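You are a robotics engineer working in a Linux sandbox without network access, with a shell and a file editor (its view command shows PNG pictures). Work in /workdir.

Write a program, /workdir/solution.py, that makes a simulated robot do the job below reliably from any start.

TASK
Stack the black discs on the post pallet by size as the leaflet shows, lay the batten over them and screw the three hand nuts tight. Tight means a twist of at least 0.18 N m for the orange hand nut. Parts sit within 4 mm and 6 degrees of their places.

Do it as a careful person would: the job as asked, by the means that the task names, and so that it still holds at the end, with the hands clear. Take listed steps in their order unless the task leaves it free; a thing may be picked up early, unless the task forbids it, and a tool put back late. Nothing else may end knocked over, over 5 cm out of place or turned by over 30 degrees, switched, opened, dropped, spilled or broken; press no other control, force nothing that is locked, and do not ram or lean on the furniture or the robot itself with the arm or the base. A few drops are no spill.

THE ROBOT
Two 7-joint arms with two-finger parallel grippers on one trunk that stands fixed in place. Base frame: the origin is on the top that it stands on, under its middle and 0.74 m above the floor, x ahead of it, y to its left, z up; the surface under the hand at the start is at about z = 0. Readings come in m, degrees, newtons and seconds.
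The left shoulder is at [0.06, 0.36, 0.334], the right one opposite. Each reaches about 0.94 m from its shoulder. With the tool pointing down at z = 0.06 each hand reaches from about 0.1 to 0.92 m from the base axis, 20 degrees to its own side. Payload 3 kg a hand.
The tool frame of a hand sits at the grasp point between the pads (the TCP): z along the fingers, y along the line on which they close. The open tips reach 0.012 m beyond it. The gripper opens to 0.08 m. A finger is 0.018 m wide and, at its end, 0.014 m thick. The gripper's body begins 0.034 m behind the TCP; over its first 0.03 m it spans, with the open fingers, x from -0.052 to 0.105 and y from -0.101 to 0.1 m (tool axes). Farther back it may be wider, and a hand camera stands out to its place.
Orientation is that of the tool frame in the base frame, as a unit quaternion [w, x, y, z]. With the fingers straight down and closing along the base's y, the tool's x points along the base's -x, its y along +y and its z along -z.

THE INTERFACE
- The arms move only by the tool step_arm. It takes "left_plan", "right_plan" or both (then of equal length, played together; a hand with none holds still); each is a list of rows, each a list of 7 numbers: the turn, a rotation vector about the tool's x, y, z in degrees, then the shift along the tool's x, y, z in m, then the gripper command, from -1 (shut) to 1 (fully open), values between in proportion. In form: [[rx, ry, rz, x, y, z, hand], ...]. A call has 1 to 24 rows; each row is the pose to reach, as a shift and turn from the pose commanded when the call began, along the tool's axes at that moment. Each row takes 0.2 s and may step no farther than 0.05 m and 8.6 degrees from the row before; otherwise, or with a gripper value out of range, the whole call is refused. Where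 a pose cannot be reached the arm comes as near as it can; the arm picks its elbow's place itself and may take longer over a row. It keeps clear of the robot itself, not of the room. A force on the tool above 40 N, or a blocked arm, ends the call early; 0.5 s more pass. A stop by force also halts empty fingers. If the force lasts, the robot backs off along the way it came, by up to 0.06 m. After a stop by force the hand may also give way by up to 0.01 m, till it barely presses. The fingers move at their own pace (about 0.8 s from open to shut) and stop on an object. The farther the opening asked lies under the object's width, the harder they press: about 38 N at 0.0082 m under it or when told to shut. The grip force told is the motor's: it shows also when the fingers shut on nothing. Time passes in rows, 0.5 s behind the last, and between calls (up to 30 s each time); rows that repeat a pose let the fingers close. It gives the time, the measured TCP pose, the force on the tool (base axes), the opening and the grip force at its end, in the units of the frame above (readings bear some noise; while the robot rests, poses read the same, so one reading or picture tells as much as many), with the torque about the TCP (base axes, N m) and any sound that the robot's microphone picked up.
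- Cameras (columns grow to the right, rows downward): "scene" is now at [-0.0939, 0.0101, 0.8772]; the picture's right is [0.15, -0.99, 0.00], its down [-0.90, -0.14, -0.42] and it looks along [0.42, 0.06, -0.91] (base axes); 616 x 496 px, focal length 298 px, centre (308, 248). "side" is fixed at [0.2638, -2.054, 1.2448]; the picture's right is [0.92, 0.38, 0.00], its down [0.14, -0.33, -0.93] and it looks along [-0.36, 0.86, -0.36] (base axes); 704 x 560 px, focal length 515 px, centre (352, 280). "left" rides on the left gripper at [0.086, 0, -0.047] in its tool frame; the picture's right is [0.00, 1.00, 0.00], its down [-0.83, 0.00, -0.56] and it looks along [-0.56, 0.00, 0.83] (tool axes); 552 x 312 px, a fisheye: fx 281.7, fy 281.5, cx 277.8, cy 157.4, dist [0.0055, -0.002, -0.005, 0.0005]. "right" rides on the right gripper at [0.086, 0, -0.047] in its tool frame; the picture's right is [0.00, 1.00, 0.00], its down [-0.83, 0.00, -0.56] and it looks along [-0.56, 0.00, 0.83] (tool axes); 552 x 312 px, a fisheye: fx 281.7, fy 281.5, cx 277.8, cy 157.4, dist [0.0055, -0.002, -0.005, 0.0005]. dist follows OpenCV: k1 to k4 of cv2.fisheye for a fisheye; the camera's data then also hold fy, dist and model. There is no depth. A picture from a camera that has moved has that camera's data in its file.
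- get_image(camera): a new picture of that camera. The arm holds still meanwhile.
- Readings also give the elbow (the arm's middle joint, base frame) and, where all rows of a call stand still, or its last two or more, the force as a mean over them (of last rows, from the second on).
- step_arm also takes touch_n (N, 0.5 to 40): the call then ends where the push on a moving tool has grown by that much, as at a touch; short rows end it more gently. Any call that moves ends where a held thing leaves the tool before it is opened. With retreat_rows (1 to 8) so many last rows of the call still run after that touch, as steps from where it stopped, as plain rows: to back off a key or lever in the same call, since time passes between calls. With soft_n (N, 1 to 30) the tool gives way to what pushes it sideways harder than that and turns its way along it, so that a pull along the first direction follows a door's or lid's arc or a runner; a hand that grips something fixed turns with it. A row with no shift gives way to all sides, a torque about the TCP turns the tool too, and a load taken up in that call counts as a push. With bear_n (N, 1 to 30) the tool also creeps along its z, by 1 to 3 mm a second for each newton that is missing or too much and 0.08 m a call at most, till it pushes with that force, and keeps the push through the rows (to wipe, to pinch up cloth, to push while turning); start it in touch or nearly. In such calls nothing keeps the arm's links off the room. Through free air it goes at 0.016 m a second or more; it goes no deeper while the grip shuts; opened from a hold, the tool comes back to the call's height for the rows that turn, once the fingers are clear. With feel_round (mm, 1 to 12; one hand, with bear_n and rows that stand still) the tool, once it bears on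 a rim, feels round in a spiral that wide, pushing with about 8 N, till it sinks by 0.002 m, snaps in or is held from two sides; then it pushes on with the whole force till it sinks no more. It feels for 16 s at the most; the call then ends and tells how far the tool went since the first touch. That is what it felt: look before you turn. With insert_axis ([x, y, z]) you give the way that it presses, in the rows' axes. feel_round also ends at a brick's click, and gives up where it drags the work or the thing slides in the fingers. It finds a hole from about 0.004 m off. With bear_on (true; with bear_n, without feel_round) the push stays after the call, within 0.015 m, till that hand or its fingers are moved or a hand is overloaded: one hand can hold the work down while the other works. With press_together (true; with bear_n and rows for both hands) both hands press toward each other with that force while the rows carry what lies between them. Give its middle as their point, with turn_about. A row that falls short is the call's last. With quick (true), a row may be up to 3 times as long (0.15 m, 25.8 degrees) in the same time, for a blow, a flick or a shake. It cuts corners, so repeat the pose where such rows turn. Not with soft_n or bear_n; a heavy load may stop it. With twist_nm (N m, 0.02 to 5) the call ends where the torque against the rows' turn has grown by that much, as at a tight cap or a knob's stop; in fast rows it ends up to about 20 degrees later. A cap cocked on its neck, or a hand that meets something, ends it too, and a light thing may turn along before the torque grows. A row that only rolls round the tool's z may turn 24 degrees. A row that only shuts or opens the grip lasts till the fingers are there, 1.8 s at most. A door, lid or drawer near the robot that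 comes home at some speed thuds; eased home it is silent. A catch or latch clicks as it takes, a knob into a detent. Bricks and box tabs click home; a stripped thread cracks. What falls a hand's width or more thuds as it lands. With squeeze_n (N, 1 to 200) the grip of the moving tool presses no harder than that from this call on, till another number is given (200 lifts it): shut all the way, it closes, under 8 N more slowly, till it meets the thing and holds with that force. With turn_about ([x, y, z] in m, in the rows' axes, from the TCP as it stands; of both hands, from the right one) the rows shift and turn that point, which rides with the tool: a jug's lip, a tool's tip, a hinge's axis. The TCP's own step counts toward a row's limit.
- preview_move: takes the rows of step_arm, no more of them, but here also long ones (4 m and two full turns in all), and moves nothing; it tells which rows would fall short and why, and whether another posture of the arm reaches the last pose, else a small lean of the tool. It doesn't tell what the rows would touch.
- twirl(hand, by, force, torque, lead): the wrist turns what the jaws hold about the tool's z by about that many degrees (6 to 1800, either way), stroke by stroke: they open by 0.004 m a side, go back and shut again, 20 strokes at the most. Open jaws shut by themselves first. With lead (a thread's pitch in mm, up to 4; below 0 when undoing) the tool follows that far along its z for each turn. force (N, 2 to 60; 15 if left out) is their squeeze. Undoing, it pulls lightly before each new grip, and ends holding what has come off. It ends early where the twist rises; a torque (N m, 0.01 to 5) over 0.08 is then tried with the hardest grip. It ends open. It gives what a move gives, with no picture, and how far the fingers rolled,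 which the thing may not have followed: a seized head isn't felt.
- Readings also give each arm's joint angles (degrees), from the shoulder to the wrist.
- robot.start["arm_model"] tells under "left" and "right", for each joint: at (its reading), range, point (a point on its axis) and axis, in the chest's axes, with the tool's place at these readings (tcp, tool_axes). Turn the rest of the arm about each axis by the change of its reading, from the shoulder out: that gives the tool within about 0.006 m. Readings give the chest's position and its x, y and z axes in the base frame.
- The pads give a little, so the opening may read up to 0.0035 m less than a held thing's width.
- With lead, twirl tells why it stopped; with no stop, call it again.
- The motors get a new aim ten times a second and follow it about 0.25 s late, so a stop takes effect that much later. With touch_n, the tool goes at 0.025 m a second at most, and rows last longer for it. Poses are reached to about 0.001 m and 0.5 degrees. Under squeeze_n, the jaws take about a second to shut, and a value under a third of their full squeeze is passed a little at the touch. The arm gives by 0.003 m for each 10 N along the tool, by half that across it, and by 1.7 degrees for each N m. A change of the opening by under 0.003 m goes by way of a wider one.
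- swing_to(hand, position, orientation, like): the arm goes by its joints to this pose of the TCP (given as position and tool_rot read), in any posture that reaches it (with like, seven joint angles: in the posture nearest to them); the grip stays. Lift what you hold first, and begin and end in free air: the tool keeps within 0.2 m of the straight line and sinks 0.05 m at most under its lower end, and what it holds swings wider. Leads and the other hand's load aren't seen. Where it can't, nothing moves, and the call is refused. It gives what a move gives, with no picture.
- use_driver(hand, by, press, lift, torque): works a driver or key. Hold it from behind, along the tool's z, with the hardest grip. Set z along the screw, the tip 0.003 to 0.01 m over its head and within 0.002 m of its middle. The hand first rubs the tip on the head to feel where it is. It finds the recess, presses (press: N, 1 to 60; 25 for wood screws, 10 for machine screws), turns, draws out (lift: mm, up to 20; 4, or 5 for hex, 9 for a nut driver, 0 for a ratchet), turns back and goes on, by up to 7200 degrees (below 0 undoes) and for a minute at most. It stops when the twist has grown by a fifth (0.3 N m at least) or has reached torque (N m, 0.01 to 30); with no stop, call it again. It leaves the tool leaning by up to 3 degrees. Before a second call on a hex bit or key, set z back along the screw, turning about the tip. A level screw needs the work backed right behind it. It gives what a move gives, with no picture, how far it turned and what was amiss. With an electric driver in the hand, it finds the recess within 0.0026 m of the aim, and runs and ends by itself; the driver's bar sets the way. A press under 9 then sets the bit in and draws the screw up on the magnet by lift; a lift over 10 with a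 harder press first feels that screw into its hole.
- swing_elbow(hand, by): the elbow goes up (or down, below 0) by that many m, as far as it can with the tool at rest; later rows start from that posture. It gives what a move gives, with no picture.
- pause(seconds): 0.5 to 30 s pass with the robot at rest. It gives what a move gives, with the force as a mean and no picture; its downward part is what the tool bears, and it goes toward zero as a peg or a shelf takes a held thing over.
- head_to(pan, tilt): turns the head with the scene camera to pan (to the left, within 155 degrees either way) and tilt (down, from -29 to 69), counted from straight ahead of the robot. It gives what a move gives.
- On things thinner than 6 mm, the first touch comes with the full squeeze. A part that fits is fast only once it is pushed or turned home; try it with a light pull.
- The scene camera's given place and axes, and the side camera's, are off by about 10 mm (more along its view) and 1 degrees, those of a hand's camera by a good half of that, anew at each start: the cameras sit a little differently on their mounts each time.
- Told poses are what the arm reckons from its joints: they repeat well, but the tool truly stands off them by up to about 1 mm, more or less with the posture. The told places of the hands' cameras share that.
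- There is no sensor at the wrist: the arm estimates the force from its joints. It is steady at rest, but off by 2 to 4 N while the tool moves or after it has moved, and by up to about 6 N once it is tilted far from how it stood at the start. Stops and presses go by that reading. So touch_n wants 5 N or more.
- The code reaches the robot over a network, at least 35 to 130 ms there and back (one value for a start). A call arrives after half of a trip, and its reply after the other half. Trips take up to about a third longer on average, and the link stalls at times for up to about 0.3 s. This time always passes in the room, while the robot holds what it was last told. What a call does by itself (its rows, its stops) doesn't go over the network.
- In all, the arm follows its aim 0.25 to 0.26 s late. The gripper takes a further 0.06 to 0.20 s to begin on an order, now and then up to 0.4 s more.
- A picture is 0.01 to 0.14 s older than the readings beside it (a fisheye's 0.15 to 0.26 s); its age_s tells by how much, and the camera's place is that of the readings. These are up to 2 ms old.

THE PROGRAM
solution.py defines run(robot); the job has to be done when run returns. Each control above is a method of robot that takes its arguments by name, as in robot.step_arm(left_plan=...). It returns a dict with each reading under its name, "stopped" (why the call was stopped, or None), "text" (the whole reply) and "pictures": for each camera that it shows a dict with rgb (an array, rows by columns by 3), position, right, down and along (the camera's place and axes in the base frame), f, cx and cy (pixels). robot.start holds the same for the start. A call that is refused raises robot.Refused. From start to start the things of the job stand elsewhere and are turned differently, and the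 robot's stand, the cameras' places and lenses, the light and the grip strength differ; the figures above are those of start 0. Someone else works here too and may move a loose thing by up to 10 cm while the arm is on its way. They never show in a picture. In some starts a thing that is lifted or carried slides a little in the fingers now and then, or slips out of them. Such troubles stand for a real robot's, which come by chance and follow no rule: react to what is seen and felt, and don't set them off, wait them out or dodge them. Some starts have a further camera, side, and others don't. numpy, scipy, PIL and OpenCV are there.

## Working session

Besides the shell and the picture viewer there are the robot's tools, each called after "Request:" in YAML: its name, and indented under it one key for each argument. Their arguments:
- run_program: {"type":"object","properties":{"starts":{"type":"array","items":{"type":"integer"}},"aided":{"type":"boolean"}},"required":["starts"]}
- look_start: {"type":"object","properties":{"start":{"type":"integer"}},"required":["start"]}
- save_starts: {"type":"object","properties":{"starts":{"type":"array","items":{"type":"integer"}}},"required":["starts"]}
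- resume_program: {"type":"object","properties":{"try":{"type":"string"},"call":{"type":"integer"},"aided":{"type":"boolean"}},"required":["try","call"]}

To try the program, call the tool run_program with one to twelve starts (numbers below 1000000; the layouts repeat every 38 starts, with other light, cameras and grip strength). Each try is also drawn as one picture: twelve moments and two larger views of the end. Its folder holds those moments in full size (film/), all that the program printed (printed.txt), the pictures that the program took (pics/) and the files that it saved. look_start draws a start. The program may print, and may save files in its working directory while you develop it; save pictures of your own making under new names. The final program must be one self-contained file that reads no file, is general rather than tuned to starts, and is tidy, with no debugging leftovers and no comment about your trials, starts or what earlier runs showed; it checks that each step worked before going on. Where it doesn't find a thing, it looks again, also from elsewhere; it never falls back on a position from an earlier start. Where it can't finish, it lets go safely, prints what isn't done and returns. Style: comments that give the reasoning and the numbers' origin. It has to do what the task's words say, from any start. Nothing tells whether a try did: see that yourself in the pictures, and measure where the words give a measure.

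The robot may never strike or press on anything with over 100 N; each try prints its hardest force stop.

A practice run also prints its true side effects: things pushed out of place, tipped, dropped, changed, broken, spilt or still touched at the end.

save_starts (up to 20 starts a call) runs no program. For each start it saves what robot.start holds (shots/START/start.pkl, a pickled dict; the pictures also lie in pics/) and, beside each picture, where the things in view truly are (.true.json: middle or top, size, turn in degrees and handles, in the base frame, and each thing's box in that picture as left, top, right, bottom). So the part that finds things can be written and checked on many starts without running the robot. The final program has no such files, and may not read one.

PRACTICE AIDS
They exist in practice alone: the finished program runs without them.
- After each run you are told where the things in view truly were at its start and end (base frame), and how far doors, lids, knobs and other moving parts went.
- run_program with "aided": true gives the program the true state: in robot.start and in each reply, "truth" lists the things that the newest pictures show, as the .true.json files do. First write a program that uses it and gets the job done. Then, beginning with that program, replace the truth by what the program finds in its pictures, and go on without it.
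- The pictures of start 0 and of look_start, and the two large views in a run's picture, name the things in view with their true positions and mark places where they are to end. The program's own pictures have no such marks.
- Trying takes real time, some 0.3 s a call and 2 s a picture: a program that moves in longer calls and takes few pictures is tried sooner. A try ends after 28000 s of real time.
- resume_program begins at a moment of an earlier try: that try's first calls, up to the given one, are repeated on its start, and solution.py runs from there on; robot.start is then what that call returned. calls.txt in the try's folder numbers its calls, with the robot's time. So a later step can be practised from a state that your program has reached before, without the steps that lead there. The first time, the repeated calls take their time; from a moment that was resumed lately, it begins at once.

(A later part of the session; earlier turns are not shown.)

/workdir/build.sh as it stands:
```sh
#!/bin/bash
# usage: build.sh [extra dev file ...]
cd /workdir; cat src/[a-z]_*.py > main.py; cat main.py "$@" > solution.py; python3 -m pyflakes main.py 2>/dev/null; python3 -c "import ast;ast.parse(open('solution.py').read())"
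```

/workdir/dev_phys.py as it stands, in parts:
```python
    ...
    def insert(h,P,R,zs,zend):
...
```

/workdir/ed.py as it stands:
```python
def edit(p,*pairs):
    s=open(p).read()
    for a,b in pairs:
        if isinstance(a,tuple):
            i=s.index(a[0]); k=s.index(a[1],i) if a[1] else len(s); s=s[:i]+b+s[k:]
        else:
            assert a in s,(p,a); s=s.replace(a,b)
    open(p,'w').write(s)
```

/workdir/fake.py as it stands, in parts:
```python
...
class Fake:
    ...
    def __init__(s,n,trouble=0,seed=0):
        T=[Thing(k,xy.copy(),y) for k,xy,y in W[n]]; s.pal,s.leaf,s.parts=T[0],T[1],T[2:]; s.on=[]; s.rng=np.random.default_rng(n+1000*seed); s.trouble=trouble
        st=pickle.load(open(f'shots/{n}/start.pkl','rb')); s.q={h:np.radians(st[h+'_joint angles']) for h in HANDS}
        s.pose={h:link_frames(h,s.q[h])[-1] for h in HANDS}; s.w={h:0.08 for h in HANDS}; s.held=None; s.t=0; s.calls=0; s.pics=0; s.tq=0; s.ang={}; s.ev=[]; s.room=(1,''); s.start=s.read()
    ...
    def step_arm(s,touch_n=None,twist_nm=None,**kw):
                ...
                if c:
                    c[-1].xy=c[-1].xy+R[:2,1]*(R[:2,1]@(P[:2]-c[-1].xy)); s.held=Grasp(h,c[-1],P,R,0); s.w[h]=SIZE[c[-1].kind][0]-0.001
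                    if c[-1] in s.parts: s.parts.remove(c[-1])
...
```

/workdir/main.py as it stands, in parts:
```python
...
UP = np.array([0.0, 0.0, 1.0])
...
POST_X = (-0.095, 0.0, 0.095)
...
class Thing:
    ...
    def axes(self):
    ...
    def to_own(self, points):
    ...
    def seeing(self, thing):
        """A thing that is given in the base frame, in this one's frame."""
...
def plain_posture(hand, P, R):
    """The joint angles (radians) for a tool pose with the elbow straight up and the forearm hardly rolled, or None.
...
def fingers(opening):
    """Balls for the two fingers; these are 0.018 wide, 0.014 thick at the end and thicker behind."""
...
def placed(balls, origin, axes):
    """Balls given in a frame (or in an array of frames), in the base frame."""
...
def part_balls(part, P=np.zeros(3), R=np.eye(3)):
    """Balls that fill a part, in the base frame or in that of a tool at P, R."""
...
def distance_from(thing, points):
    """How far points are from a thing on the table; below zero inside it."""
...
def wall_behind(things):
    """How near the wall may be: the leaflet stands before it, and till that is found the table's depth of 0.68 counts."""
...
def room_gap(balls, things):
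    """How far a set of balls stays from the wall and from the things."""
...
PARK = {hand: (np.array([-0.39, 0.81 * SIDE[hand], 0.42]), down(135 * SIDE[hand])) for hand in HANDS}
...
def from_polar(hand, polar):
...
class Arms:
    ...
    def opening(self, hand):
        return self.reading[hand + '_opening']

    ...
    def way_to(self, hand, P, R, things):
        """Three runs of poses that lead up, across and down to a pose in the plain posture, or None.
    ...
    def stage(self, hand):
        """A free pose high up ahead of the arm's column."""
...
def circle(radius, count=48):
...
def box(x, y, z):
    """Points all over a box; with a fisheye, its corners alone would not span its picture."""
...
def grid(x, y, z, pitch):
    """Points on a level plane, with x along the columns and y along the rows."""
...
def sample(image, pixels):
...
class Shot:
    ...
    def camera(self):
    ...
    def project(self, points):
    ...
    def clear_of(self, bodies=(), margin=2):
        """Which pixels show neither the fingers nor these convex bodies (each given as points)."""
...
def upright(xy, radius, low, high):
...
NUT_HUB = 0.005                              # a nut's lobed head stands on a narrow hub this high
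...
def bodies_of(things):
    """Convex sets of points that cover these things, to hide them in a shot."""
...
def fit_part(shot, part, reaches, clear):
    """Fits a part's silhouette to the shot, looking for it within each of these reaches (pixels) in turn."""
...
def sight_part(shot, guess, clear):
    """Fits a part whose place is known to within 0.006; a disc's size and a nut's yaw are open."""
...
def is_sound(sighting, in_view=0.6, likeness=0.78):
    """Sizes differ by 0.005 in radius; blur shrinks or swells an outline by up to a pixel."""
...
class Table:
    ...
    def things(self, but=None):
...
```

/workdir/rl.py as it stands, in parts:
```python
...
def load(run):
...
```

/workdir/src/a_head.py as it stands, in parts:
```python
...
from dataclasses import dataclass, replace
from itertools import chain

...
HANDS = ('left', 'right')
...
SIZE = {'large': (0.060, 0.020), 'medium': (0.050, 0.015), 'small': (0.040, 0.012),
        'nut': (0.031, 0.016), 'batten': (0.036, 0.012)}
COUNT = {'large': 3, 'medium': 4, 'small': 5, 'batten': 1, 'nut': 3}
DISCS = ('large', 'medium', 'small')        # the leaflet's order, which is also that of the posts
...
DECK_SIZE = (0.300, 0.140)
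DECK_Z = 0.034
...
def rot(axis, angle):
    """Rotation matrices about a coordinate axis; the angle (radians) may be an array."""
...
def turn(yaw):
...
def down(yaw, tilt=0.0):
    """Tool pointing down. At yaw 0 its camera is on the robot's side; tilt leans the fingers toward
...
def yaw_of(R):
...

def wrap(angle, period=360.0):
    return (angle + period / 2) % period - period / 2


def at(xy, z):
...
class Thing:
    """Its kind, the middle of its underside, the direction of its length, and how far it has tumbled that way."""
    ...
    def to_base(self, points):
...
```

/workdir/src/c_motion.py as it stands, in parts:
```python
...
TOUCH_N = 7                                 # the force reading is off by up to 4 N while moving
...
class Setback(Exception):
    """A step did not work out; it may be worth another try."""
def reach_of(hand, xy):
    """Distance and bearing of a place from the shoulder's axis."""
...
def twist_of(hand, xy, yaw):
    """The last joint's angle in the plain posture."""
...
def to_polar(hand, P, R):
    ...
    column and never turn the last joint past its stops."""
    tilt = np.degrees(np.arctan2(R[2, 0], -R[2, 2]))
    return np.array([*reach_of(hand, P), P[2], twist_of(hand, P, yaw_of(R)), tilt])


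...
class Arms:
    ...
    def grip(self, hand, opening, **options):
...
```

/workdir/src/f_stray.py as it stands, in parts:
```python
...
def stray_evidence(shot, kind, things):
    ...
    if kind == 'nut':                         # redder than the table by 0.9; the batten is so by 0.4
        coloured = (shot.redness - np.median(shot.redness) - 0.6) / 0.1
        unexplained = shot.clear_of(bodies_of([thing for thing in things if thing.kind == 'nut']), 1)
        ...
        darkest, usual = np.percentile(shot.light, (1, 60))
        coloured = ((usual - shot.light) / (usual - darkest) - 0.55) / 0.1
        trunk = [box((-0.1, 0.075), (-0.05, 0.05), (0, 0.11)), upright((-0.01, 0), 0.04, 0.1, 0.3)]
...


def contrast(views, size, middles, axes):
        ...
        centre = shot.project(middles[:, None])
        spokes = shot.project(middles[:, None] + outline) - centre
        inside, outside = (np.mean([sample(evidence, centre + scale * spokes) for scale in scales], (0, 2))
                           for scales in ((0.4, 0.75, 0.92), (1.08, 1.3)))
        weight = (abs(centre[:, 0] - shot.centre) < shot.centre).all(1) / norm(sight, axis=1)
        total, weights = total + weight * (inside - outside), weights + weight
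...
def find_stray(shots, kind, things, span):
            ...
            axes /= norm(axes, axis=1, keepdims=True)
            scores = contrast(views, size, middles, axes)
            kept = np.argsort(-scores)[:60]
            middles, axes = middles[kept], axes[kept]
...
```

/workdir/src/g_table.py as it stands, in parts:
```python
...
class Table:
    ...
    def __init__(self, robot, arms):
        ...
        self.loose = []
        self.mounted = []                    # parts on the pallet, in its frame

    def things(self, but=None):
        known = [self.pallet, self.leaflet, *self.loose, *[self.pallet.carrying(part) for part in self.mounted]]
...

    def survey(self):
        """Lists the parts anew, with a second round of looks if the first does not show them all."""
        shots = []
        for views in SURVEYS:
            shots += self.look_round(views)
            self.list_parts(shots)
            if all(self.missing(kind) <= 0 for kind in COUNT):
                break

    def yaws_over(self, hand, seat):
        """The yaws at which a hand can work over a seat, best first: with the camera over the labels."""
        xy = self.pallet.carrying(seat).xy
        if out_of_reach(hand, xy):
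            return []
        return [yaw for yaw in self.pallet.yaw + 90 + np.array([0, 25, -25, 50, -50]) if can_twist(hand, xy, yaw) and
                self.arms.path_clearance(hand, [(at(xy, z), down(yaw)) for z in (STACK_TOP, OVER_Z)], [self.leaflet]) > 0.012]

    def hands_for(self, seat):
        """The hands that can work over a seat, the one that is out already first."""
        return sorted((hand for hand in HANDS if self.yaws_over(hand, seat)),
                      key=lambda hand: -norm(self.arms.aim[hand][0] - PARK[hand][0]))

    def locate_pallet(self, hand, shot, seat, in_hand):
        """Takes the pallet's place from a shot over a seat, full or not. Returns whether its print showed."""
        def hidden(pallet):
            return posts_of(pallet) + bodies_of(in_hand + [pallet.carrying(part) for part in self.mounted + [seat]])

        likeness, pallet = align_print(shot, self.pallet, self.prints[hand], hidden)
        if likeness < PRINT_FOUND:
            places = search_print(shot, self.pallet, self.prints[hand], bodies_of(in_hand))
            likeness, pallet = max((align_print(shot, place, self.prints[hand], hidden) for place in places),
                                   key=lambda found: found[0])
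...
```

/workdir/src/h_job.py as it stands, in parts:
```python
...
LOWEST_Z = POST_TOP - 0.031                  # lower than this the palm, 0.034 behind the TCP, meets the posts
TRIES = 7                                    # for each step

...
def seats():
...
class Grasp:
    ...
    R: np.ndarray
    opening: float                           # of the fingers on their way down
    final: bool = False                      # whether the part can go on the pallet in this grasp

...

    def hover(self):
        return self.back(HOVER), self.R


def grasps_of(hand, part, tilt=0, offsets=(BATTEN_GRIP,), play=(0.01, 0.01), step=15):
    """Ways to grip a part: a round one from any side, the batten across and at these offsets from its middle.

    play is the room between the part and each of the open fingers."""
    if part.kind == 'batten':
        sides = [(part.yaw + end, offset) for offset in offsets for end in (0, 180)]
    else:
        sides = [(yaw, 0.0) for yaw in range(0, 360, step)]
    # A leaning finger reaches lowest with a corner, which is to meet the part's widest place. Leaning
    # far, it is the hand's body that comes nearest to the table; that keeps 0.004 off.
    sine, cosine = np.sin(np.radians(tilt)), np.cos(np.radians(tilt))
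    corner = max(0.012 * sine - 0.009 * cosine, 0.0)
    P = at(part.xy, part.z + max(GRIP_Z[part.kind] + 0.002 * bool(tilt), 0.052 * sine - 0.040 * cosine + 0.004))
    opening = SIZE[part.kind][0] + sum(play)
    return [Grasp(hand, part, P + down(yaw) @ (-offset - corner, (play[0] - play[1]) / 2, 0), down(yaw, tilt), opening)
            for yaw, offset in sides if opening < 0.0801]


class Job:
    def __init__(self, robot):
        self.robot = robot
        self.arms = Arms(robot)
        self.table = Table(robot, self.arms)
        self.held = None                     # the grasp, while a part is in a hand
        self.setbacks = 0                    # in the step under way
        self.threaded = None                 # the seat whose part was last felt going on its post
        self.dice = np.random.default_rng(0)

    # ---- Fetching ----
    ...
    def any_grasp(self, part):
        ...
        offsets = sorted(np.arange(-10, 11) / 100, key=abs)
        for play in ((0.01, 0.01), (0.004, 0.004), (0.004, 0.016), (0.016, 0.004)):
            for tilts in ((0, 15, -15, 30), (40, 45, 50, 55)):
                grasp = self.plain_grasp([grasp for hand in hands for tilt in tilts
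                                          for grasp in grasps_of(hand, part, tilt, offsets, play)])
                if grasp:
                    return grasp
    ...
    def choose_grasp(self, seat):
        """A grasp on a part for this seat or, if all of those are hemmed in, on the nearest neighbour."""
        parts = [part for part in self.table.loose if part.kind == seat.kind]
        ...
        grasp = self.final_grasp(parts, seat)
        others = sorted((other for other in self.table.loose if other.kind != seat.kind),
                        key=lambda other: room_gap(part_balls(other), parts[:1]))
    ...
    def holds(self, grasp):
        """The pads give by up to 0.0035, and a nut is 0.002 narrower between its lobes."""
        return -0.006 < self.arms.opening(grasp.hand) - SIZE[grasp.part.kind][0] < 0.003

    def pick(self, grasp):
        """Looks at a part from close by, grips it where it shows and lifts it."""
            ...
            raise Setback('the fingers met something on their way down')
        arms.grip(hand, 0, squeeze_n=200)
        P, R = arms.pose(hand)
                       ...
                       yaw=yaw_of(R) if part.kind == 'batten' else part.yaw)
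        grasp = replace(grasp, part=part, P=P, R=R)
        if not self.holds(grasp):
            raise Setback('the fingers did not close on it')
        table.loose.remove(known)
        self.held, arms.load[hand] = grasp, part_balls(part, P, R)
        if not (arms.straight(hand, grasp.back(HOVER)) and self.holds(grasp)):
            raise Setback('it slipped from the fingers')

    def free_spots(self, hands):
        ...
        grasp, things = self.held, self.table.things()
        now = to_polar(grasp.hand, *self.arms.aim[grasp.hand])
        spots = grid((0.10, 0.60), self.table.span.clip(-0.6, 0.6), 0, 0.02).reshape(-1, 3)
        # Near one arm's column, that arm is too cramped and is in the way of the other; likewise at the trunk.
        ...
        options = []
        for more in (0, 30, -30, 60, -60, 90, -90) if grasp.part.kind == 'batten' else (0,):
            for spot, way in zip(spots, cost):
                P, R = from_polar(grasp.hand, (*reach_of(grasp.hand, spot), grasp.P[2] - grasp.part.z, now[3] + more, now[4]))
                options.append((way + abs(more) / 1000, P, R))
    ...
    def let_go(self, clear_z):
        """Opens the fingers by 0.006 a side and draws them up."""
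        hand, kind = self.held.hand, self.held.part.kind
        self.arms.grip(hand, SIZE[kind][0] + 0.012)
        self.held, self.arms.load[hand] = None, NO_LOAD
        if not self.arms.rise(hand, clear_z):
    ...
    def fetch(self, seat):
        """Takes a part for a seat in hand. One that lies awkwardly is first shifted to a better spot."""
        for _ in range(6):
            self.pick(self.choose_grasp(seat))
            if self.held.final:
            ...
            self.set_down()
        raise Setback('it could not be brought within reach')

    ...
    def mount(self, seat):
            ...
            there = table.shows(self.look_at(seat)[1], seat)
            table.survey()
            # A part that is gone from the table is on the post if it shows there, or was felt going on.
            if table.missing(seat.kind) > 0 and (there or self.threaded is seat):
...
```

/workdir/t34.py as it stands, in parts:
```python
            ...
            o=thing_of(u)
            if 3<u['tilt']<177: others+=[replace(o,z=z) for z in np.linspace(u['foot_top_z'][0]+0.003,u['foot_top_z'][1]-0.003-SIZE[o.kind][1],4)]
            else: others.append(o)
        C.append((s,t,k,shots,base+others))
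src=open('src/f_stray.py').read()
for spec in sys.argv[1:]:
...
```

```bash
cd /workdir && python3 - <<'E'
from ed import edit
edit('src/f_stray.py',
("- 0.55) / 0.1","- 0.45) / 0.1"),("- 0.6) / 0.1","- 0.5) / 0.1"),("norm(sight, axis=1)","(sight ** 2).sum(1)"),
("outline) - centre\n","outline) - centre\n        spokes *= 1 - 0.7 / (norm(spokes, axis=2, keepdims=True) + 1e-6)       # blur shrinks a patch by 0.7 pixels\n"),
("            scores = contrast(views, size, middles, axes)\n","""            axes *= np.where(axes[:, 2:] < 0, -1, 1)
            uphill = UP - axes * axes[:, 2:]
            lowest = middles - size[1] / 2 * axes - size[0] / 2 * uphill / (norm(uphill, axis=1, keepdims=True) + 1e-9)
            sunk = -np.minimum(lowest[:, 2], distance_from(things[0], lowest)).clip(None, 0)      # in the table or the deck
            scores = contrast(views, size, middles, axes) - 40 * sunk
"""))
E
./build.sh; export OMP_NUM_THREADS=1 OPENBLAS_NUM_THREADS=1
(python3 t34.py "" "- 0.45) / 0.1=>- 0.38) / 0.1;;- 0.5) / 0.1=>- 0.42) / 0.1" "40 * sunk=>100 * sunk"> /tmp/a.txt 2>&1 &  python3 t34.py "(1.08, 1.3)=>(1.1, 1.2)" "(0.4, 0.75, 0.92)=>(0.7, 0.9)" "0.4 * shot.clear_of() + 0.6=>0.7 * shot.clear_of() + 0.3"  > /tmp/b.txt 2>&1; wait; cat /tmp/a.txt /tmp/b.txt )
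```

```text
   0.9/0/+1 0.8/3/+11 1.1/-1/+10 0.9/-2/-8 1.2/1/+1 1.2/0/+1 0.5/1/-1 0.6/1/-2 1.1/-2/+3 0.6/1/-2 1.0/-1/+3 0.6/7/+33 0.8/0/+2 0.6/-4/+3 1.0/0/-11 1.1/-2/+2 0.9/1/+2 1.1/-3/-37 0.8/0/+34
   lost 1.0/1/+1 1.2/1/+4 0.6/-5/+16 1.3/0/+0 0.9/0/+0 0.6/-7/+42 0.8/0/+2
- 0.45) / 0.1=>- 0.38) / 0.1;;- 0.5) / 0.1=>- 0.42) / 0.1
   0.9/0/+1 0.8/3/+8 1.2/0/+11 0.9/-1/-4 1.2/1/+0 1.2/0/+0 lost 0.6/0/-1 1.1/-2/+5 0.6/1/-4 1.1/-1/+3 0.6/7/+35 0.9/0/+1 0.6/1/+37 0.9/0/-16 1.2/0/+4 0.9/0/+1 1.1/-2/-39 0.8/0/+27
   lost 1.1/1/+2 1.3/1/+5 0.8/0/+11 1.3/0/+0 1.0/0/+0 0.7/-1/+13 0.8/0/+3
40 * sunk=>100 * sunk
   0.9/0/+1 0.8/3/+10 1.1/-1/+8 0.9/-2/-6 1.2/1/+1 1.2/1/+2 0.5/1/-1 0.6/0/+0 1.1/-1/+4 0.6/1/-1 1.0/-2/+3 0.6/7/+35 0.8/1/+2 0.6/-2/+6 0.9/0/-12 1.1/-2/+3 0.9/1/+2 1.1/-2/-36 0.8/0/+34
   lost 1.0/1/+1 1.2/0/+0 0.6/-5/+16 1.3/0/+0 0.9/0/+0 0.6/-7/+42 0.8/0/+2
(1.08, 1.3)=>(1.1, 1.2)
   0.9/0/+0 0.8/3/+11 1.2/-1/+10 0.9/-2/-6 1.3/0/+0 1.2/0/+0 0.5/1/-1 0.6/0/+0 1.2/-2/+6 0.6/1/-1 1.1/-3/+3 0.6/6/+31 0.8/0/+1 0.6/-2/+3 0.9/0/-11 1.1/-2/+3 0.9/0/+1 1.1/-3/-36 0.8/1/+31
   lost 1.0/0/+1 1.2/1/+3 0.6/3/+47 1.3/0/+0 0.9/0/+0 0.6/-9/+53 0.8/-1/+1
(0.4, 0.75, 0.92)=>(0.7, 0.9)
   0.9/0/+1 0.8/1/+3 1.2/-2/+8 0.9/-2/-7 1.3/-1/+2 1.2/0/+0 0.5/4/-4 0.7/0/+0 1.1/-2/+2 0.6/1/-1 1.0/-2/+4 0.6/7/+32 0.8/0/+1 0.6/-4/+7 0.9/-1/-6 1.1/-1/+3 0.9/1/+2 1.1/-1/-7 0.8/-1/+11
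   lost 1.0/0/+1 1.2/1/+2 0.6/-8/+15 1.2/0/+0 0.9/0/+0 0.6/-5/+46 0.8/0/+3
0.4 * shot.clear_of() + 0.6=>0.7 * shot.clear_of() + 0.3
   1.1/0/+1 1.0/1/+2 1.3/-1/+9 1.1/-2/-6 1.5/0/+0 1.4/0/+1 0.6/1/+0 0.8/0/-1 1.3/-1/+3 0.7/1/+0 1.2/-2/+3 0.7/6/+32 1.0/0/+0 0.6/-4/+4 1.0/0/-11 1.3/-2/+3 1.1/0/+1 1.3/-3/-38 1.0/1/+23
   1.2/1/-20 1.1/0/+1 1.2/1/+1 0.8/-5/+12 1.3/0/+0 1.1/0/+1 0.7/-8/+38 0.9/-1/+6
```

```bash
cd /workdir && cat > src/f_stray.py <<'E'


# ---------------------------------------------------------------------------------------------
# Finding a disc or nut that has fallen and stands on edge, leans or lies on top of something
# ---------------------------------------------------------------------------------------------

STRAY_FOUND = 0.6                            # a part's contrast is 0.7 to 1.5, that of print or shadow up to 0.5


def stray_evidence(shot, kind, things):
    """For each pixel: 1 where it has this kind's colour and no known thing explains that, -1 where it
    has another, and less where a known thing may hide the part. The first of the things is the pallet."""
    if kind == 'nut':                         # redder than the table by 0.9
        coloured, alike = (shot.redness - np.median(shot.redness) - 0.45) / 0.1, ('nut',)
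        unexplained = 1.0
    else:
        darkest, usual = np.percentile(shot.light, (1, 60))
        coloured, alike = ((usual - shot.light) / (usual - darkest) - 0.45) / 0.1, DISCS
        # The trunk is black too, and it is dark under the deck: of the pallet only the deck's top counts.
        trunk = [box((-0.1, 0.075), (-0.05, 0.05), (0, 0.11)), upright((-0.01, 0), 0.04, 0.1, 0.3)]
        deck = things[0].to_base(box(*[(-side / 2, side / 2) for side in DECK_SIZE], (DECK_Z, DECK_Z)))
        unexplained = shot.clear_of(trunk) * np.maximum(shot.clear_of(bodies_of(things[:1]), 1), 1 - shot.clear_of([deck], 1))
    unexplained = unexplained * shot.clear_of(bodies_of([thing for thing in things if thing.kind in alike]), 1)
    unhidden = 0.7 * shot.clear_of() + 0.3 * shot.clear_of(bodies_of(things), 1)
    return coloured.clip(-1, 1) * np.where(coloured > 0, unexplained, unhidden)


def contrast(views, size, middles, axes):
    """For trial poses of a short cylinder: the evidence just inside its silhouettes less that just outside."""
    # Round half of one rim, along the side, and back by the other rim.
    angle = np.radians([*range(0, 181, 30), 180])
    half = np.array([size[0] * np.cos(angle), size[0] * np.sin(angle), [size[1]] * 7 + [0]]).T / 2
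    total, weights = 0, 1e-6
    for shot, evidence in views:
        sight = middles - shot.camera()[0]
        facing = axes * np.where((axes * sight).sum(1, keepdims=True) > 0, -1, 1)
        sideways = np.cross(facing, sight)
        sideways /= norm(sideways, axis=1, keepdims=True) + 1e-12
        outline = np.concatenate([half, -half]) @ np.stack([sideways, np.cross(sideways, facing), facing], 1)
        centre = shot.project(middles[:, None])
        spokes = shot.project(middles[:, None] + outline) - centre
        spokes *= 1 - 0.7 / (norm(spokes, axis=2, keepdims=True) + 1e-6)       # blur shrinks a patch by 0.7 pixels
        inside, outside = (np.mean([sample(evidence, centre + scale * spokes) for scale in scales], (0, 2))
                           for scales in ((0.7, 0.9), (1.1, 1.25)))
        weight = (abs(centre[:, 0] - shot.centre) < shot.centre).all(1) / (sight ** 2).sum(1)
        total, weights = total + weight * (inside - outside), weights + weight
    return total / weights


def sunk(points, pallet):
    """How deep points lie in the table or the deck."""
    return -np.minimum(points[..., 2], distance_from(pallet, points)).clip(None, 0)


def fit_stray(views, size, place, pallet):
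    """The best pose of a short cylinder near a place: (contrast, middle, upward axis).

    Each round keeps the best tenth of the poses and scatters new ones round them, ever more closely."""
    dice = np.random.default_rng(0)
    middles, axes = np.tile(place, (60, 1)), np.zeros((60, 3))
    for spread in 0.7 ** np.arange(9):
        middles = middles.repeat(10, 0) + dice.normal(0, 0.006 * spread, (600, 3))
        axes = axes.repeat(10, 0) + dice.normal(0, 0.5 * spread, (600, 3))
        axes /= np.copysign(norm(axes, axis=1, keepdims=True), axes[:, 2:])
        uphill = UP - axes * axes[:, 2:]
        lowest = middles - size[1] / 2 * axes - size[0] / 2 * uphill / (norm(uphill, axis=1, keepdims=True) + 1e-9)
        scores = contrast(views, size, middles, axes) - 40 * sunk(lowest, pallet)
        kept = np.argsort(-scores)[:60]
        middles, axes = middles[kept], axes[kept]
    return scores.max(), middles[0], axes[0]


def find_stray(shots, kind, things, span):
    """A part that is not among the things, in whatever pose, or None. span bounds its y."""
    size = (0.0285, SIZE[kind][1] - NUT_HUB) if kind == 'nut' else SIZE[kind]        # of a nut, its head
    views = [(shot, stray_evidence(shot, kind, things)) for shot in shots]

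    def support(points):
        return sum(sample(evidence, shot.project(points)) for shot, evidence in views)

    places = np.concatenate([grid((0, wall_behind(things) - 0.06), span, z, 0.008) for z in np.arange(0.008, 0.13, 0.012)])
    places = places[support(places) > 1.5]
    room = room_gap(np.insert(places, 3, 0, 1)[:, None], things)
    places = places[(room > 0) & (np.minimum(room, places[:, 2]) < 0.035)]            # it rests on something
    fits = []
    while len(places) and len(fits) < 3:
        place = places[contrast(views, size, places, UP + 0 * places).argmax()]
        fits.append(fit_stray(views, size, place, things[0]))
        places = places[norm(places - place, axis=1) > size[0]]
    score, middle, axis = max(fits, key=lambda fit: fit[0], default=(0, None, None))
    if score < STRAY_FOUND:
        return None
    parts = []
    for x, y, z in (axis, -axis):
        foot = middle - (SIZE[kind][1] - size[1] / 2) * np.array([x, y, z])
        parts.append(Thing(kind, foot[:2], np.degrees(np.arctan2(y, x)), foot[2], np.degrees(np.arccos(z))))
    if kind != 'nut':
        return parts[0]
    # A nut's hub is on the side where it shows, and where it has room.
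    hubs = np.array([part.to_base(circle(0.007, 12) + 0.001 * UP) for part in parts])
    return parts[(support(hubs) / len(views) - 200 * sunk(hubs, things[0])).mean(1).argmax()]


def right_way_up(shot, nut):
    """A nut fitted to a slanting view as standing on its hub, or the same lying on its head if the hole shows so."""
    height = SIZE['nut'][1]
    head, eye = nut.to_base((height + NUT_HUB) / 2 * UP), shot.camera()[0]
    farther = head + (head - eye) * NUT_HUB / (eye - head)[2]       # the same silhouette, but a hub's height lower
    light = sample(shot.light, shot.project(np.array([circle(0.0025, 12) + at(xy, nut.z + height) for xy in (nut.xy, farther)])))
    return nut if light[0].mean() < light[1].mean() else Thing('nut', farther[:2], nut.yaw, nut.z + height, 180.0)
E
python3 - <<'E'
from ed import edit
edit('src/g_table.py',
("""        self.mounted = []                    # parts on the pallet, in its frame
""","""        self.mounted = []                    # parts on the pallet, in its frame
        self.doubted = None                  # a part that did not show from close by as it was listed
"""),
(("    def survey(self):","    def yaws_over"),'''    def survey(self):
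        """Lists the parts anew, with a second round of looks if the first does not show them all. Returns the shots."""
        shots, before = [], self.loose
        for views in SURVEYS:
            shots += self.look_round(views)
            self.list_parts(shots)
            # A disc or nut that is listed again in the doubted place only seems to lie flat.
            if self.doubted and self.doubted.kind != 'batten':
                self.loose = [part for part in self.loose if norm(part.xy - self.doubted.xy) > 0.008]
            if all(self.missing(kind) <= 0 for kind in COUNT):
                break
        # A part that another has fallen on still shows half of its outline.
        for part in before:
            if (self.missing(part.kind) > 0 and not part.lean and room_gap(part_balls(part), self.loose) > -0.005
                    and any(is_sound(fit_part(shot, part, (2,), shot.clear_of()), 0.9, 0.55) for shot in shots)):
                self.loose.append(part)
        self.doubted = None
        return shots

    def find_strays(self, shots):
        """Seeks the discs and nuts that a survey's shots did not show lying flat, with more looks at the pallet."""
        kinds = [kind for kind in (*DISCS, 'nut') for _ in range(self.missing(kind))]
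        hand = min(HANDS, key=lambda hand: abs(reach_of(hand, self.pallet.xy)[0] - 0.5))
        for pose in self.views_of_pallet(hand) if kinds else ():
            self.move(hand, *pose)
            shots = shots + [self.shoot(hand)]
        for kind in kinds:
            part = find_stray(shots, kind, self.things(), self.span + (-0.06, 0.06))
            self.loose += [part] if part else []

'''))
edit('src/h_job.py',
("TRIES = 7 ","TILTS = (-25, 55)                            # how far a hand can lean just over the table\nTRIES = 7 "),
("""    def hover(self):
        return self.back(HOVER), self.R

""",'''    def hover(self):
        return self.back(HOVER), self.R

    def levelling(self):
        """The tool's tilt that lays the part most nearly flat, and the lean that then remains."""
        tilt = tilt_of(self.R)
        if self.part.lean < 12:
            return tilt, 0.0
        x, _, z = self.part.axes()[:, 2] @ turn(yaw_of(self.R))
        tilts = np.arange(TILTS[0], TILTS[1] + 1, 5)
        leans = abs(wrap(np.degrees(np.arctan2(x, z)) + tilts - tilt, 360 if self.part.kind == 'nut' else 180))
        return tilts[leans.argmin()], leans.min()

    def levelled(self):
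        """The grasp as it will be when a part that had tumbled is set down."""
        tilt = self.levelling()[0]
        R = down(yaw_of(self.R), tilt)
        balls = placed(part_balls(self.part, self.P, self.R), at(self.P, 0), R)
        height = max((balls[:, 3] - balls[:, 2]).max(), least_height(tilt))
        return replace(self, part=Thing(self.part.kind, balls[:, :2].mean(0)), P=at(self.P, height), R=R)


def least_height(tilt):
    """How low the TCP may go over the table. Leaning far, the hand's body is lower than the tips; both keep 0.004 off."""
    return max(0.018 if tilt else 0.016, 0.052 * np.sin(np.radians(tilt)) - 0.040 * np.cos(np.radians(tilt)) + 0.004)

'''),
(("""    \"\"\"Ways to grip a part: a round one""","    opening = SIZE"),'''    """Ways to grip a part: a round one from any side or, if it leans, across its level diameter;
    the batten across and at these offsets from its middle.

    play is the room between the part and each of the open fingers."""
    if part.kind == 'batten':
        sides = [(part.yaw + end, offset) for offset in offsets for end in (0, 180)]
    elif 20 < part.lean < 160:
        sides = [(part.yaw + end, 0.0) for end in (0, 180)]
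    else:
        sides = [(yaw, 0.0) for yaw in range(0, 360, step)]
    # A leaning finger reaches lowest with a corner, which is to meet the part's widest place.
    corner = max(0.012 * np.sin(np.radians(tilt)) - 0.009 * np.cos(np.radians(tilt)), 0.0)
    balls, P = part_balls(part), part.middle()
    P[2] = max((balls[:, 2] - balls[:, 3]).min() + max(GRIP_Z[part.kind], least_height(tilt)), P[2] + 0.003)
'''),
("""            for tilts in ((0, 15, -15, 30), (40, 45, 50, 55)):
                grasp = self.plain_grasp([grasp for hand in hands for tilt in tilts
                                          for grasp in grasps_of(hand, part, tilt, offsets, play)])
""","""            for tilts in ((0, 15, -15, 30, TILTS[0]), (40, 45, 50, TILTS[1])):
                # Let go at a lean of up to 45 degrees, a disc lies down; a nut on its head takes two goes.
                grasps = [grasp for hand in hands for tilt in tilts for grasp in grasps_of(hand, part, tilt, offsets, play)
                          if grasp.levelling()[1] <= max(45, part.lean - 78)]
                grasp = self.plain_grasp(sorted(grasps, key=lambda grasp: max(grasp.levelling()[1], 20)))
"""),
(("""    \"\"\"A grasp on a part for this seat""","        others = sorted("),'''    """A grasp on a part that has fallen on the pallet or tumbled, else on one for this seat or,
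        if all of those are hemmed in, on the nearest neighbour."""
        for part in self.table.loose:
            grasp = (part.z or part.lean) and self.any_grasp(part)
            if grasp:
                return grasp
        parts = [part for part in self.table.loose if part.kind == seat.kind]
        if not parts:
            raise Setback('no such part is to be seen')
        grasp = self.final_grasp([part for part in parts if not part.lean], seat)
'''),
(("    def pick(self, grasp):","        arms.grip(hand, 0, squeeze_n=200)"),'''    def look_closely(self, grasp):
        """Corrects a grasp by a look from its hover pose. Returns None for a nut that turns out to lie on its head."""
        table, known = self.table, grasp.part
        shot = table.shoot(grasp.hand)
        near = [thing for thing in table.things(but=known) if thing.kind in SIZE and distance_from(thing, grasp.P) < 0.06]
        sighting = sight_part(shot, known, shot.clear_of(bodies_of(near)))
        part = sighting.part
        # Less of the outline will do than in a search; it may merge with the dark under the deck.
        if not is_sound(sighting, 0.3, 0.5) or part.kind != known.kind or norm(part.xy - known.xy) > 0.012:
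            table.loose.remove(known)
            table.doubted = known
            raise Setback('it is no longer where it was')
        if part.kind == 'nut' and grasp.final:
            part = right_way_up(shot, part)
        table.loose[table.loose.index(known)] = part
        R = turn(part.yaw - known.yaw if part.kind == 'batten' else 0) @ grasp.R
        P = at(part.xy, part.z) + R @ grasp.R.T @ (grasp.P - at(known.xy, known.z))
        return None if part.lean else replace(grasp, part=part, P=P, R=R)

    def pick(self, grasp):
        """Grips a part and lifts it. One that has tumbled is known from many sides already; any other gets a close look."""
        arms, hand = self.arms, grasp.hand
        arms.jaws[hand] = min(grasp.opening, 0.08)
        self.table.move(hand, *grasp.hover())
        grasp = grasp if grasp.part.lean else self.look_closely(grasp)
        if grasp is None:
            return
        part = grasp.part
        # Quickly till the tips are 0.005 over the part, then by feel.
        if arms.straight(hand, grasp.back(min(part_balls(part)[:, 2:].sum(1).max() + 0.02 - grasp.P[2], HOVER)), grasp.R):
            arms.straight(hand, grasp.P, stride=0.004, touch_n=TOUCH_N)
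        if norm(arms.pose(hand)[0] - grasp.P) > 0.005:
            raise Setback('the fingers met something on their way down')
'''),
("""        grasp = replace(grasp, part=part, P=P, R=R)
        if not self.holds(grasp):
            raise Setback('the fingers did not close on it')
        table.loose.remove(known)
        self.held, arms.load[hand] = grasp, part_balls(part, P, R)
""","""        if not self.holds(grasp):
            raise Setback('the fingers did not close on it')
        self.table.loose.remove(grasp.part)
        grasp = replace(grasp, part=part, P=P, R=R)
        self.held, arms.load[hand] = grasp.levelled() if part.lean else grasp, part_balls(part, P, R)
"""),
("        now = to_polar(grasp.hand, *self.arms.aim[grasp.hand])\n","        twist, tilt = to_polar(grasp.hand, *self.arms.aim[grasp.hand])[3], tilt_of(grasp.R)\n"),
("if grasp.part.kind == 'batten' else (0,):\n            for spot","if grasp.part.kind == 'batten' or abs(tilt) > 20 else (0,):\n            for spot"),
("now[3] + more, now[4]))","twist + more, tilt))"),
(("        for _ in range(6):\n            self.pick(","        raise Setback('it could not be brought"),'''        for _ in range(8):
            grasp = self.choose_grasp(seat)
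            self.pick(grasp)
            if self.held and self.held.final:
                return
            if self.held:
                self.set_down()
            if grasp.part.lean > 20:         # to see how it has come to lie
                self.table.find_strays(self.table.survey())
'''),
("            table.survey()\n","            shots = table.survey()\n"),
("                return\n        self.threaded = None\n","                return\n            table.find_strays(shots)\n        self.threaded = None\n"))
edit('src/a_head.py',("def wrap(","def tilt_of(R):\n    return np.degrees(np.arctan2(R[2, 0], -R[2, 2]))\n\n\ndef wrap("))
edit('src/c_motion.py',("    tilt = np.degrees(np.arctan2(R[2, 0], -R[2, 2]))\n",""),("twist_of(hand, P, yaw_of(R)), tilt])","twist_of(hand, P, yaw_of(R)), tilt_of(R)])"))
E
./build.sh
```

```text
(no output)
```

```bash
cd /workdir && python3 - <<'E'
from ed import edit
edit('src/h_job.py',("""            if grasp.part.lean > 20:         # to see how it has come to lie
""","""            if grasp.part.lean > 20:         # there is no telling how it has come to lie
                self.table.loose.pop()
"""))
E
./build.sh; cat > t35.py <<'E'
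from t32 import *
import time,main
class R0:
    Refused=KeyError
    def __init__(s,n): s.start=pickle.load(open(f'shots/{n}/start.pkl','rb'))
for s in map(int,sys.argv[1:]):
    M,ns,base,truth=case(s); shots=[M[n]['shot']() for n in ns][:20]
    for t in truth:
        own=base[0].to_own(t['centre']); k=KIND[t['name'][:5]]
        onpost=lambda u: min(norm(base[0].to_own(u['centre'])[:2]-(x,0)) for x in POST_X)<0.004
        if k=='batten' or not(3<t['tilt']<177 or ('nut' in t['name'] and t['tilt']>90) or (t['centre'][2]>0.03 and not onpost(t))): continue
        others=[]
        for u in truth:
            if u is t: continue
            o=thing_of(u)
            if 3<u['tilt']<177: others+=[replace(o,z=z) for z in np.linspace(u['foot_top_z'][0]+0.003,u['foot_top_z'][1]-0.003-SIZE[o.kind][1],4)]
            else: others.append(o)
        p=find_stray(shots,k,base+others,np.array([-.03,.03])+t['centre'][1])
        if p is None: print(s,k,own.round(3),'NONE'); continue
        j=Job(R0(s)); T=j.table; T.pallet,T.leaflet=base; T.span=np.array([-.4,.4]); T.loose=[p]; T.mounted=[base[0].seeing(thing_of(u)) for u in truth if onpost(u)]
        if k=='nut': T.mounted=seats()[:13] if t['centre'][2]<0.05 else T.mounted
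        t0=time.time(); g=j.any_grasp(p); o=''
        if g:
            o='%s tilt %.0f open %.0f level %s'%(g.hand,tilt_of(g.R),g.opening*1000,np.round(g.levelling()))
            for h in HANDS: j.arms.aim[h]=PARK[h]
            j.arms.jaws[g.hand]=g.opening
            w=j.arms.way_to(g.hand,*g.hover(),T.things())
            if w is None: j.arms.aim[g.hand]=j.arms.stage(g.hand); w=j.arms.way_to(g.hand,*g.hover(),T.things())
            o+=' way %s'%(w is not None)
            j.arms.aim[g.hand]=g.hover(); j.held=g.levelled(); j.arms.load[g.hand]=part_balls(p,g.P,g.R); T.loose=[]; j.arms.jaws[g.hand]=0; j.arms.reading[g.hand+'_opening']=SIZE[k][0]
            sp=j.free_spots(HANDS)
            i=next((i for i,x in enumerate(sp[:400]) if j.way_to_spot(*x)),None); o+=' spot %s %s'%(i,sp[i or 0][0].round(3))
        print(s,k,own.round(3),'tilt',t['tilt'],'err %.0f lean %.0f'%(norm(p.middle()-t['centre'])*1000,p.lean),'|',o or 'NO GRASP','%.0fs'%(time.time()-t0),flush=True)
E
export OMP_NUM_THREADS=1 OPENBLAS_NUM_THREADS=1; (python3 t35.py 1 4 30 > /tmp/a.txt 2>&1 &  python3 t35.py 10 14 > /tmp/b.txt 2>&1; wait; cat /tmp/a.txt /tmp/b.txt)
```

```text
1 medium [ 0.072 -0.043  0.042] tilt 180 err 0 lean 1 | left tilt 0 open 70 level [0. 0.] way True spot 0 [ 0.22  -0.04   0.017] 1s
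1 medium [-0.068  0.031  0.055] tilt 141 err 2 lean 42 | NO GRASP 0s
1 small [0.051 0.064 0.04 ] tilt 180 err 2 lean 9 | right tilt 55 open 60 level [55.  0.] way True spot 72 [ 0.48  -0.22   0.024] 4s
1 small [0.039 0.026 0.047] tilt 157 err 2 lean 15 | left tilt 0 open 60 level [-15.   2.] way True spot 0 [ 0.5   -0.04   0.018] 2s
1 nut [-0.033  0.025  0.049] tilt 68 err 190 lean 178 | left tilt -25 open 51 level [55. 98.] way False spot 356 [0.38  0.22  0.024] 2s
1 nut [ 0.064 -0.06   0.057] tilt 0 err 1 lean 2 | right tilt 0 open 51 level [0. 0.] way True spot 0 [ 0.24  -0.06   0.016] 0s
4 large [-0.068  0.04   0.044] tilt 180 err 2 lean 1 | right tilt -15 open 80 level [-15.   0.] way True spot 0 [0.52 0.3  0.02] 1s
4 medium [-0.055 -0.04   0.042] tilt 0 err 1 lean 1 | right tilt -15 open 70 level [-15.   0.] way True spot 5 [0.42  0.34  0.018] 1s
4 medium [0.018 0.104 0.024] NONE
4 medium [-0.013  0.121  0.025] tilt 90 err 0 lean 90 | left tilt 0 open 70 level [55. 35.] way True spot 8 [0.5   0.32  0.024] 0s
4 small [0.076 0.062 0.04 ] tilt 180 err 1 lean 6 | left tilt -15 open 60 level [-15.   0.] way True spot 1 [ 0.46  -0.08   0.018] 1s
4 small [0.055 0.108 0.019] tilt 90 err 2 lean 89 | NO GRASP 0s
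4 nut [-0.187 -0.019  0.008] tilt 180 err 2 lean 173 | NO GRASP 0s
4 nut [ 0.055 -0.058  0.042] tilt 0 err 36 lean 3 | NO GRASP 3s
30 large [-0.119  0.045  0.044] tilt 0 err 0 lean 4 | right tilt 0 open 80 level [0. 0.] way True spot 0 [ 0.26 -0.06  0.02] 1s
30 medium [0.068 0.009 0.042] tilt 180 err 1 lean 2 | NO GRASP 3s
30 medium [ 0.057 -0.113  0.024] tilt 52 err 1 lean 45 | NO GRASP 0s
30 small [0.095 0.001 0.054] tilt 13 err 2 lean 23 | right tilt 40 open 60 level [15.  2.] way True spot 3 [0.44  0.24  0.018] 0s
10 nut [-0.04   0.042  0.062] tilt 0 err 2 lean 8 | left tilt 30 open 51 level [30.  0.] way True spot 2 [0.44  0.04  0.018] 1s
10 large [-0.054  0.051  0.044] tilt 180 err 4 lean 13 | NO GRASP 3s
10 large [-0.142 -0.013  0.044] tilt 0 err 2 lean 4 | right tilt 0 open 80 level [0. 0.] way True spot 0 [0.38 0.04 0.02] 1s
10 medium [0.056 0.044 0.042] tilt 0 err 3 lean 1 | left tilt -15 open 70 level [-15.   0.] way True spot 26 [0.42  0.04  0.018] 1s
10 small [0.068 0.085 0.014] tilt 153 err 6 lean 59 | NO GRASP 0s
10 small [ 0.116 -0.022  0.052] NONE
10 small [ 0.139 -0.024  0.04 ] tilt 0 err 1 lean 27 | right tilt 55 open 48 level [30.  2.] way True spot 0 [ 0.42  -0.4    0.019] 0s
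10 small [0.058 0.033 0.055] NONE
10 nut [0.313 0.058 0.008] tilt 180 err 1 lean 180 | right tilt -25 open 51 level [ 55. 100.] way False spot 348 [ 0.26  -0.08   0.024] 2s
10 nut [-0.051 -0.018  0.042] tilt 180 err 0 lean 180 | NO GRASP 1s
14 medium [-0.039  0.033  0.042] tilt 0 err 1 lean 2 | right tilt 0 open 70 level [0. 0.] way True spot 0 [0.24  0.04  0.017] 0s
14 medium [0.007 0.052 0.042] NONE
14 small [0.197 0.021 0.013] tilt 23 err 2 lean 14 | left tilt 15 open 60 level [30.  1.] way True spot 0 [ 0.4   -0.24   0.018] 1s
14 nut [0.023 0.048 0.057] tilt 0 err 7 lean 49 | left tilt -15 open 51 level [-25.  39.] way True spot 108 [ 0.4   -0.2    0.018] 1s
14 nut [-0.12  -0.002  0.082] tilt 180 err 5 lean 2 | right tilt 30 open 51 level [30.  0.] way True spot 0 [0.38  0.22  0.018] 1s
```

```bash
cd /workdir && python3 - <<'E'
from ed import edit
edit('src/h_job.py',
("    opening: float                           # of the fingers on their way down\n","    width: float                             # of the part between the pads\n    opening: float                           # of the fingers on their way down\n"),
(("        tilt = tilt_of(self.R)\n        if self.part.lean < 12:","    def levelled"),'''        x, y, z = self.part.axes()[:, 2] @ turn(yaw_of(self.R))
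        more = np.arange(TILTS[0], TILTS[1] + 1, 5) - tilt_of(self.R)
        upward = (rot(1, np.radians(more)) @ (x, y, z))[:, 2]
        leans = np.degrees(np.arccos((upward if self.part.kind == 'nut' else abs(upward)).clip(-1, 1)))
        best = (leans.clip(12) + 0.05 * abs(more)).argmin()          # a lean is not known more closely than that
        return tilt_of(self.R) + more[best], leans[best]

'''),
(("def grasps_of(","class Job:"),'''def grasps_of(hand, part, tilt=0, offsets=(BATTEN_GRIP,), play=(0.01, 0.01)):
    """Ways to grip a part. The batten is gripped across, at these offsets from its middle. A round part
    is gripped from any side; if it leans, about across its level diameter; if on edge, also by its faces.

    play is the room between the part and each of the open fingers."""
    diameter, height = SIZE[part.kind]
    if part.kind == 'batten':
        sides = [(part.yaw + end, offset, diameter) for offset in offsets for end in (0, 180)]
    elif 20 < part.lean < 160:
        sides = [(part.yaw + end + more, 0.0, diameter) for more in (0, 12, -12, 24, -24) for end in (0, 180)]
        sides += [(part.yaw + end, 0.0, height) for end in (90, -90) if abs(part.lean - 90) < 15]
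    else:
        sides = [(yaw, 0.0, diameter) for yaw in range(0, 360, 15)]
    # A leaning finger reaches lowest with a corner, which is to meet the part's widest place.
    corner = max(0.012 * np.sin(np.radians(tilt)) - 0.009 * np.cos(np.radians(tilt)), 0.0)
    balls, P = part_balls(part), part.middle()
    P[2] = max((balls[:, 2] - balls[:, 3]).min() + max(GRIP_Z[part.kind], least_height(tilt)), P[2] + 0.003)
    return [Grasp(hand, part, P + down(yaw) @ (-offset - corner, (play[0] - play[1]) / 2, 0), down(yaw, tilt), width, width + sum(play))
            for yaw, offset, width in sides if width + sum(play) < 0.0801]


'''),
(("        for play in ((0.01, 0.01), (0.004","        return None\n"),'''        plays = ((0.01, 0.01), (0.004, 0.004), (0.004, 0.016), (0.016, 0.004))
        tilt_groups = ((0, 15, -15, 30, TILTS[0]), (40, 45, 50, TILTS[1]))
        # Let go at a lean of up to 45 degrees, a disc lies down; a nut on its head takes two goes.
        # Where there is no room for such a grasp, the part is first taken to where there is.
        for most, play, tilts in product((max(45, part.lean - 78), 180), plays, tilt_groups):
            grasps = [grasp for hand in hands for tilt in tilts for grasp in grasps_of(hand, part, tilt, offsets, play)]
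            if part.lean:
                grasps = sorted((grasp for grasp in grasps if grasp.levelling()[1] <= most),
                                key=lambda grasp: grasp.levelling()[1] // 20)
            grasp = self.plain_grasp(grasps)
            if grasp:
                return grasp
'''),
("self.arms.opening(grasp.hand) - SIZE[grasp.part.kind][0] < 0.003","self.arms.opening(grasp.hand) - grasp.width < 0.003"),
("""        hand, kind = self.held.hand, self.held.part.kind
        self.arms.grip(hand, SIZE[kind][0] + 0.012)
""","""        hand = self.held.hand
        self.arms.grip(hand, self.held.width + 0.012)
"""))
edit('src/a_head.py',("from itertools import chain","from itertools import chain, product"))
edit('fake.py',("Grasp(h,c[-1],P,R,0)","Grasp(h,c[-1],P,R,0,0)"))
edit('t35.py',("o+=' way %s'%(w is not None)","o+=' way %s'%(w is not None)+str(to_polar(g.hand,g.P,g.R).round(2))"),("=SIZE[k][0]\n","=g.width\n"))
E
./build.sh; export OMP_NUM_THREADS=1 OPENBLAS_NUM_THREADS=1; (python3 t35.py 1 4 30 > /tmp/a.txt 2>&1 &  python3 t35.py 10 14 > /tmp/b.txt 2>&1; wait; cat /tmp/a.txt /tmp/b.txt | grep -E "NO |False|lean [2-9][0-9]|lean 1[0-9][0-9]|Error|line")
```

```text
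1 medium [-0.068  0.031  0.055] tilt 141 err 2 lean 42 | left tilt 30 open 70 level [-10.  16.] way True[  0.44 -40.86   0.06  27.54  30.  ] spot 17 [0.48  0.18  0.018] 2s
1 nut [-0.033  0.025  0.049] tilt 68 err 190 lean 178 | left tilt -25 open 51 level [55. 98.] way False[   0.33  -64.83    0.02 -190.17  -25.  ] spot 356 [0.38  0.22  0.024] 3s
4 medium [-0.013  0.121  0.025] tilt 90 err 0 lean 90 | right tilt 0 open 70 level [55. 41.] way True[ 0.66 48.6   0.03 66.36  0.  ] spot 171 [ 0.38  -0.1    0.024] 1s
4 small [0.055 0.108 0.019] tilt 90 err 2 lean 89 | right tilt 15 open 60 level [55. 53.] way True[ 0.6  45.26  0.02 25.08 15.  ] spot 224 [ 0.34  -0.14   0.024] 3s
4 nut [-0.187 -0.019  0.008] tilt 180 err 2 lean 173 | right tilt -15 open 51 level [ 55. 113.] way False[   0.73   66.15    0.02 -188.85  -15.  ] spot None [0.42  0.32  0.024] 3s
4 nut [ 0.055 -0.058  0.042] tilt 0 err 36 lean 3 | NO GRASP 6s
30 medium [0.068 0.009 0.042] tilt 180 err 1 lean 2 | NO GRASP 5s
30 medium [ 0.057 -0.113  0.024] tilt 52 err 1 lean 45 | NO GRASP 2s
30 small [0.095 0.001 0.054] tilt 13 err 2 lean 23 | right tilt 50 open 60 level [35. 11.] way True[  0.61  51.49   0.06 -43.99  50.  ] spot 4 [0.4   0.24  0.018] 1s
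10 large [-0.054  0.051  0.044] tilt 180 err 4 lean 13 | NO GRASP 7s
10 small [0.068 0.085 0.014] tilt 153 err 6 lean 59 | left tilt 0 open 60 level [-25.  35.] way True[  0.74 -54.33   0.02  53.61   0.  ] spot 77 [ 0.4   -0.4    0.018] 2s
10 small [ 0.139 -0.024  0.04 ] tilt 0 err 1 lean 27 | right tilt 55 open 60 level [35.  9.] way True[ 0.33  6.6   0.05 77.28 55.  ] spot 0 [ 0.42 -0.4   0.02] 1s
10 nut [0.313 0.058 0.008] tilt 180 err 1 lean 180 | right tilt -25 open 51 level [ 55. 100.] way False[   0.43  -17.28    0.02 -122.28  -25.  ] spot 348 [ 0.26  -0.08   0.024] 2s
10 nut [-0.051 -0.018  0.042] tilt 180 err 0 lean 180 | NO GRASP 4s
14 nut [0.023 0.048 0.057] tilt 0 err 7 lean 49 | left tilt -15 open 51 level [-25.  39.] way True[   0.53  -45.77    0.06 -132.76  -15.  ] spot 108 [ 0.4   -0.2    0.018] 1s
```

```bash
cd /workdir && python3 - <<'E'
from main import *
for z in (0.02,0.06,0.16,0.3,0.34):
  for tilt in (-25,-15,55):
    print(z,tilt)
    for tw in (-180,-122,-90,0,90):
        print('   %4d '%tw+''.join('.' if plain_posture('right',*from_polar('right',(r,0,z,tw,tilt))) is None else '#' for r in np.arange(0.3,0.8,0.02)),end='')
    print()
E
```

```text
0.02 -25
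   -180 #####################....   -122 #######################..    -90 .......##################      0 .......##################     90 ......................###
0.02 -15
   -180 #######################..   -122 ########################.    -90 .....####################      0 .########################     90 ................#########
0.02 55
   -180 ........................#   -122 .........................    -90 ...................#####.      0 ###############..........     90 ...................#####.
0.06 -25
   -180 #####################....   -122 #######################..    -90 ....#####################      0 .....####################     90 .....................####
0.06 -15
   -180 #######################..   -122 ########################.    -90 .########################      0 ..#######################     90 ..............###########
0.06 55
   -180 .......................##   -122 .........................    -90 ...................#####.      0 ###############..........     90 ...................#####.
0.16 -25
   -180 #####################....   -122 #######################..    -90 #########################      0 ....#####################     90 ..................#######
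0.16 -15
   -180 #######################..   -122 ########################.    -90 #########################      0 ...######################     90 .....####################
0.16 55
   -180 .....................####   -122 .........................    -90 #########################      0 ################.........     90 #########################
0.3 -25
   -180 ####################.....   -122 ######################...    -90 #########################      0 ...######################     90 #########################
0.3 -15
   -180 ######################...   -122 #######################..    -90 #########################      0 #########################     90 #########################
0.3 55
   -180 .......##################   -122 .........................    -90 #########################      0 ###############..........     90 #########################
0.34 -25
   -180 ###################......   -122 ######################...    -90 ########################.      0 .########################     90 ########################.
0.34 -15
   -180 #####################....   -122 #######################..    -90 ########################.      0 #########################     90 ########################.
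0.34 55
   -180 .......##################   -122 .........................    -90 ########################.      0 ##############...........     90 ########################.
```

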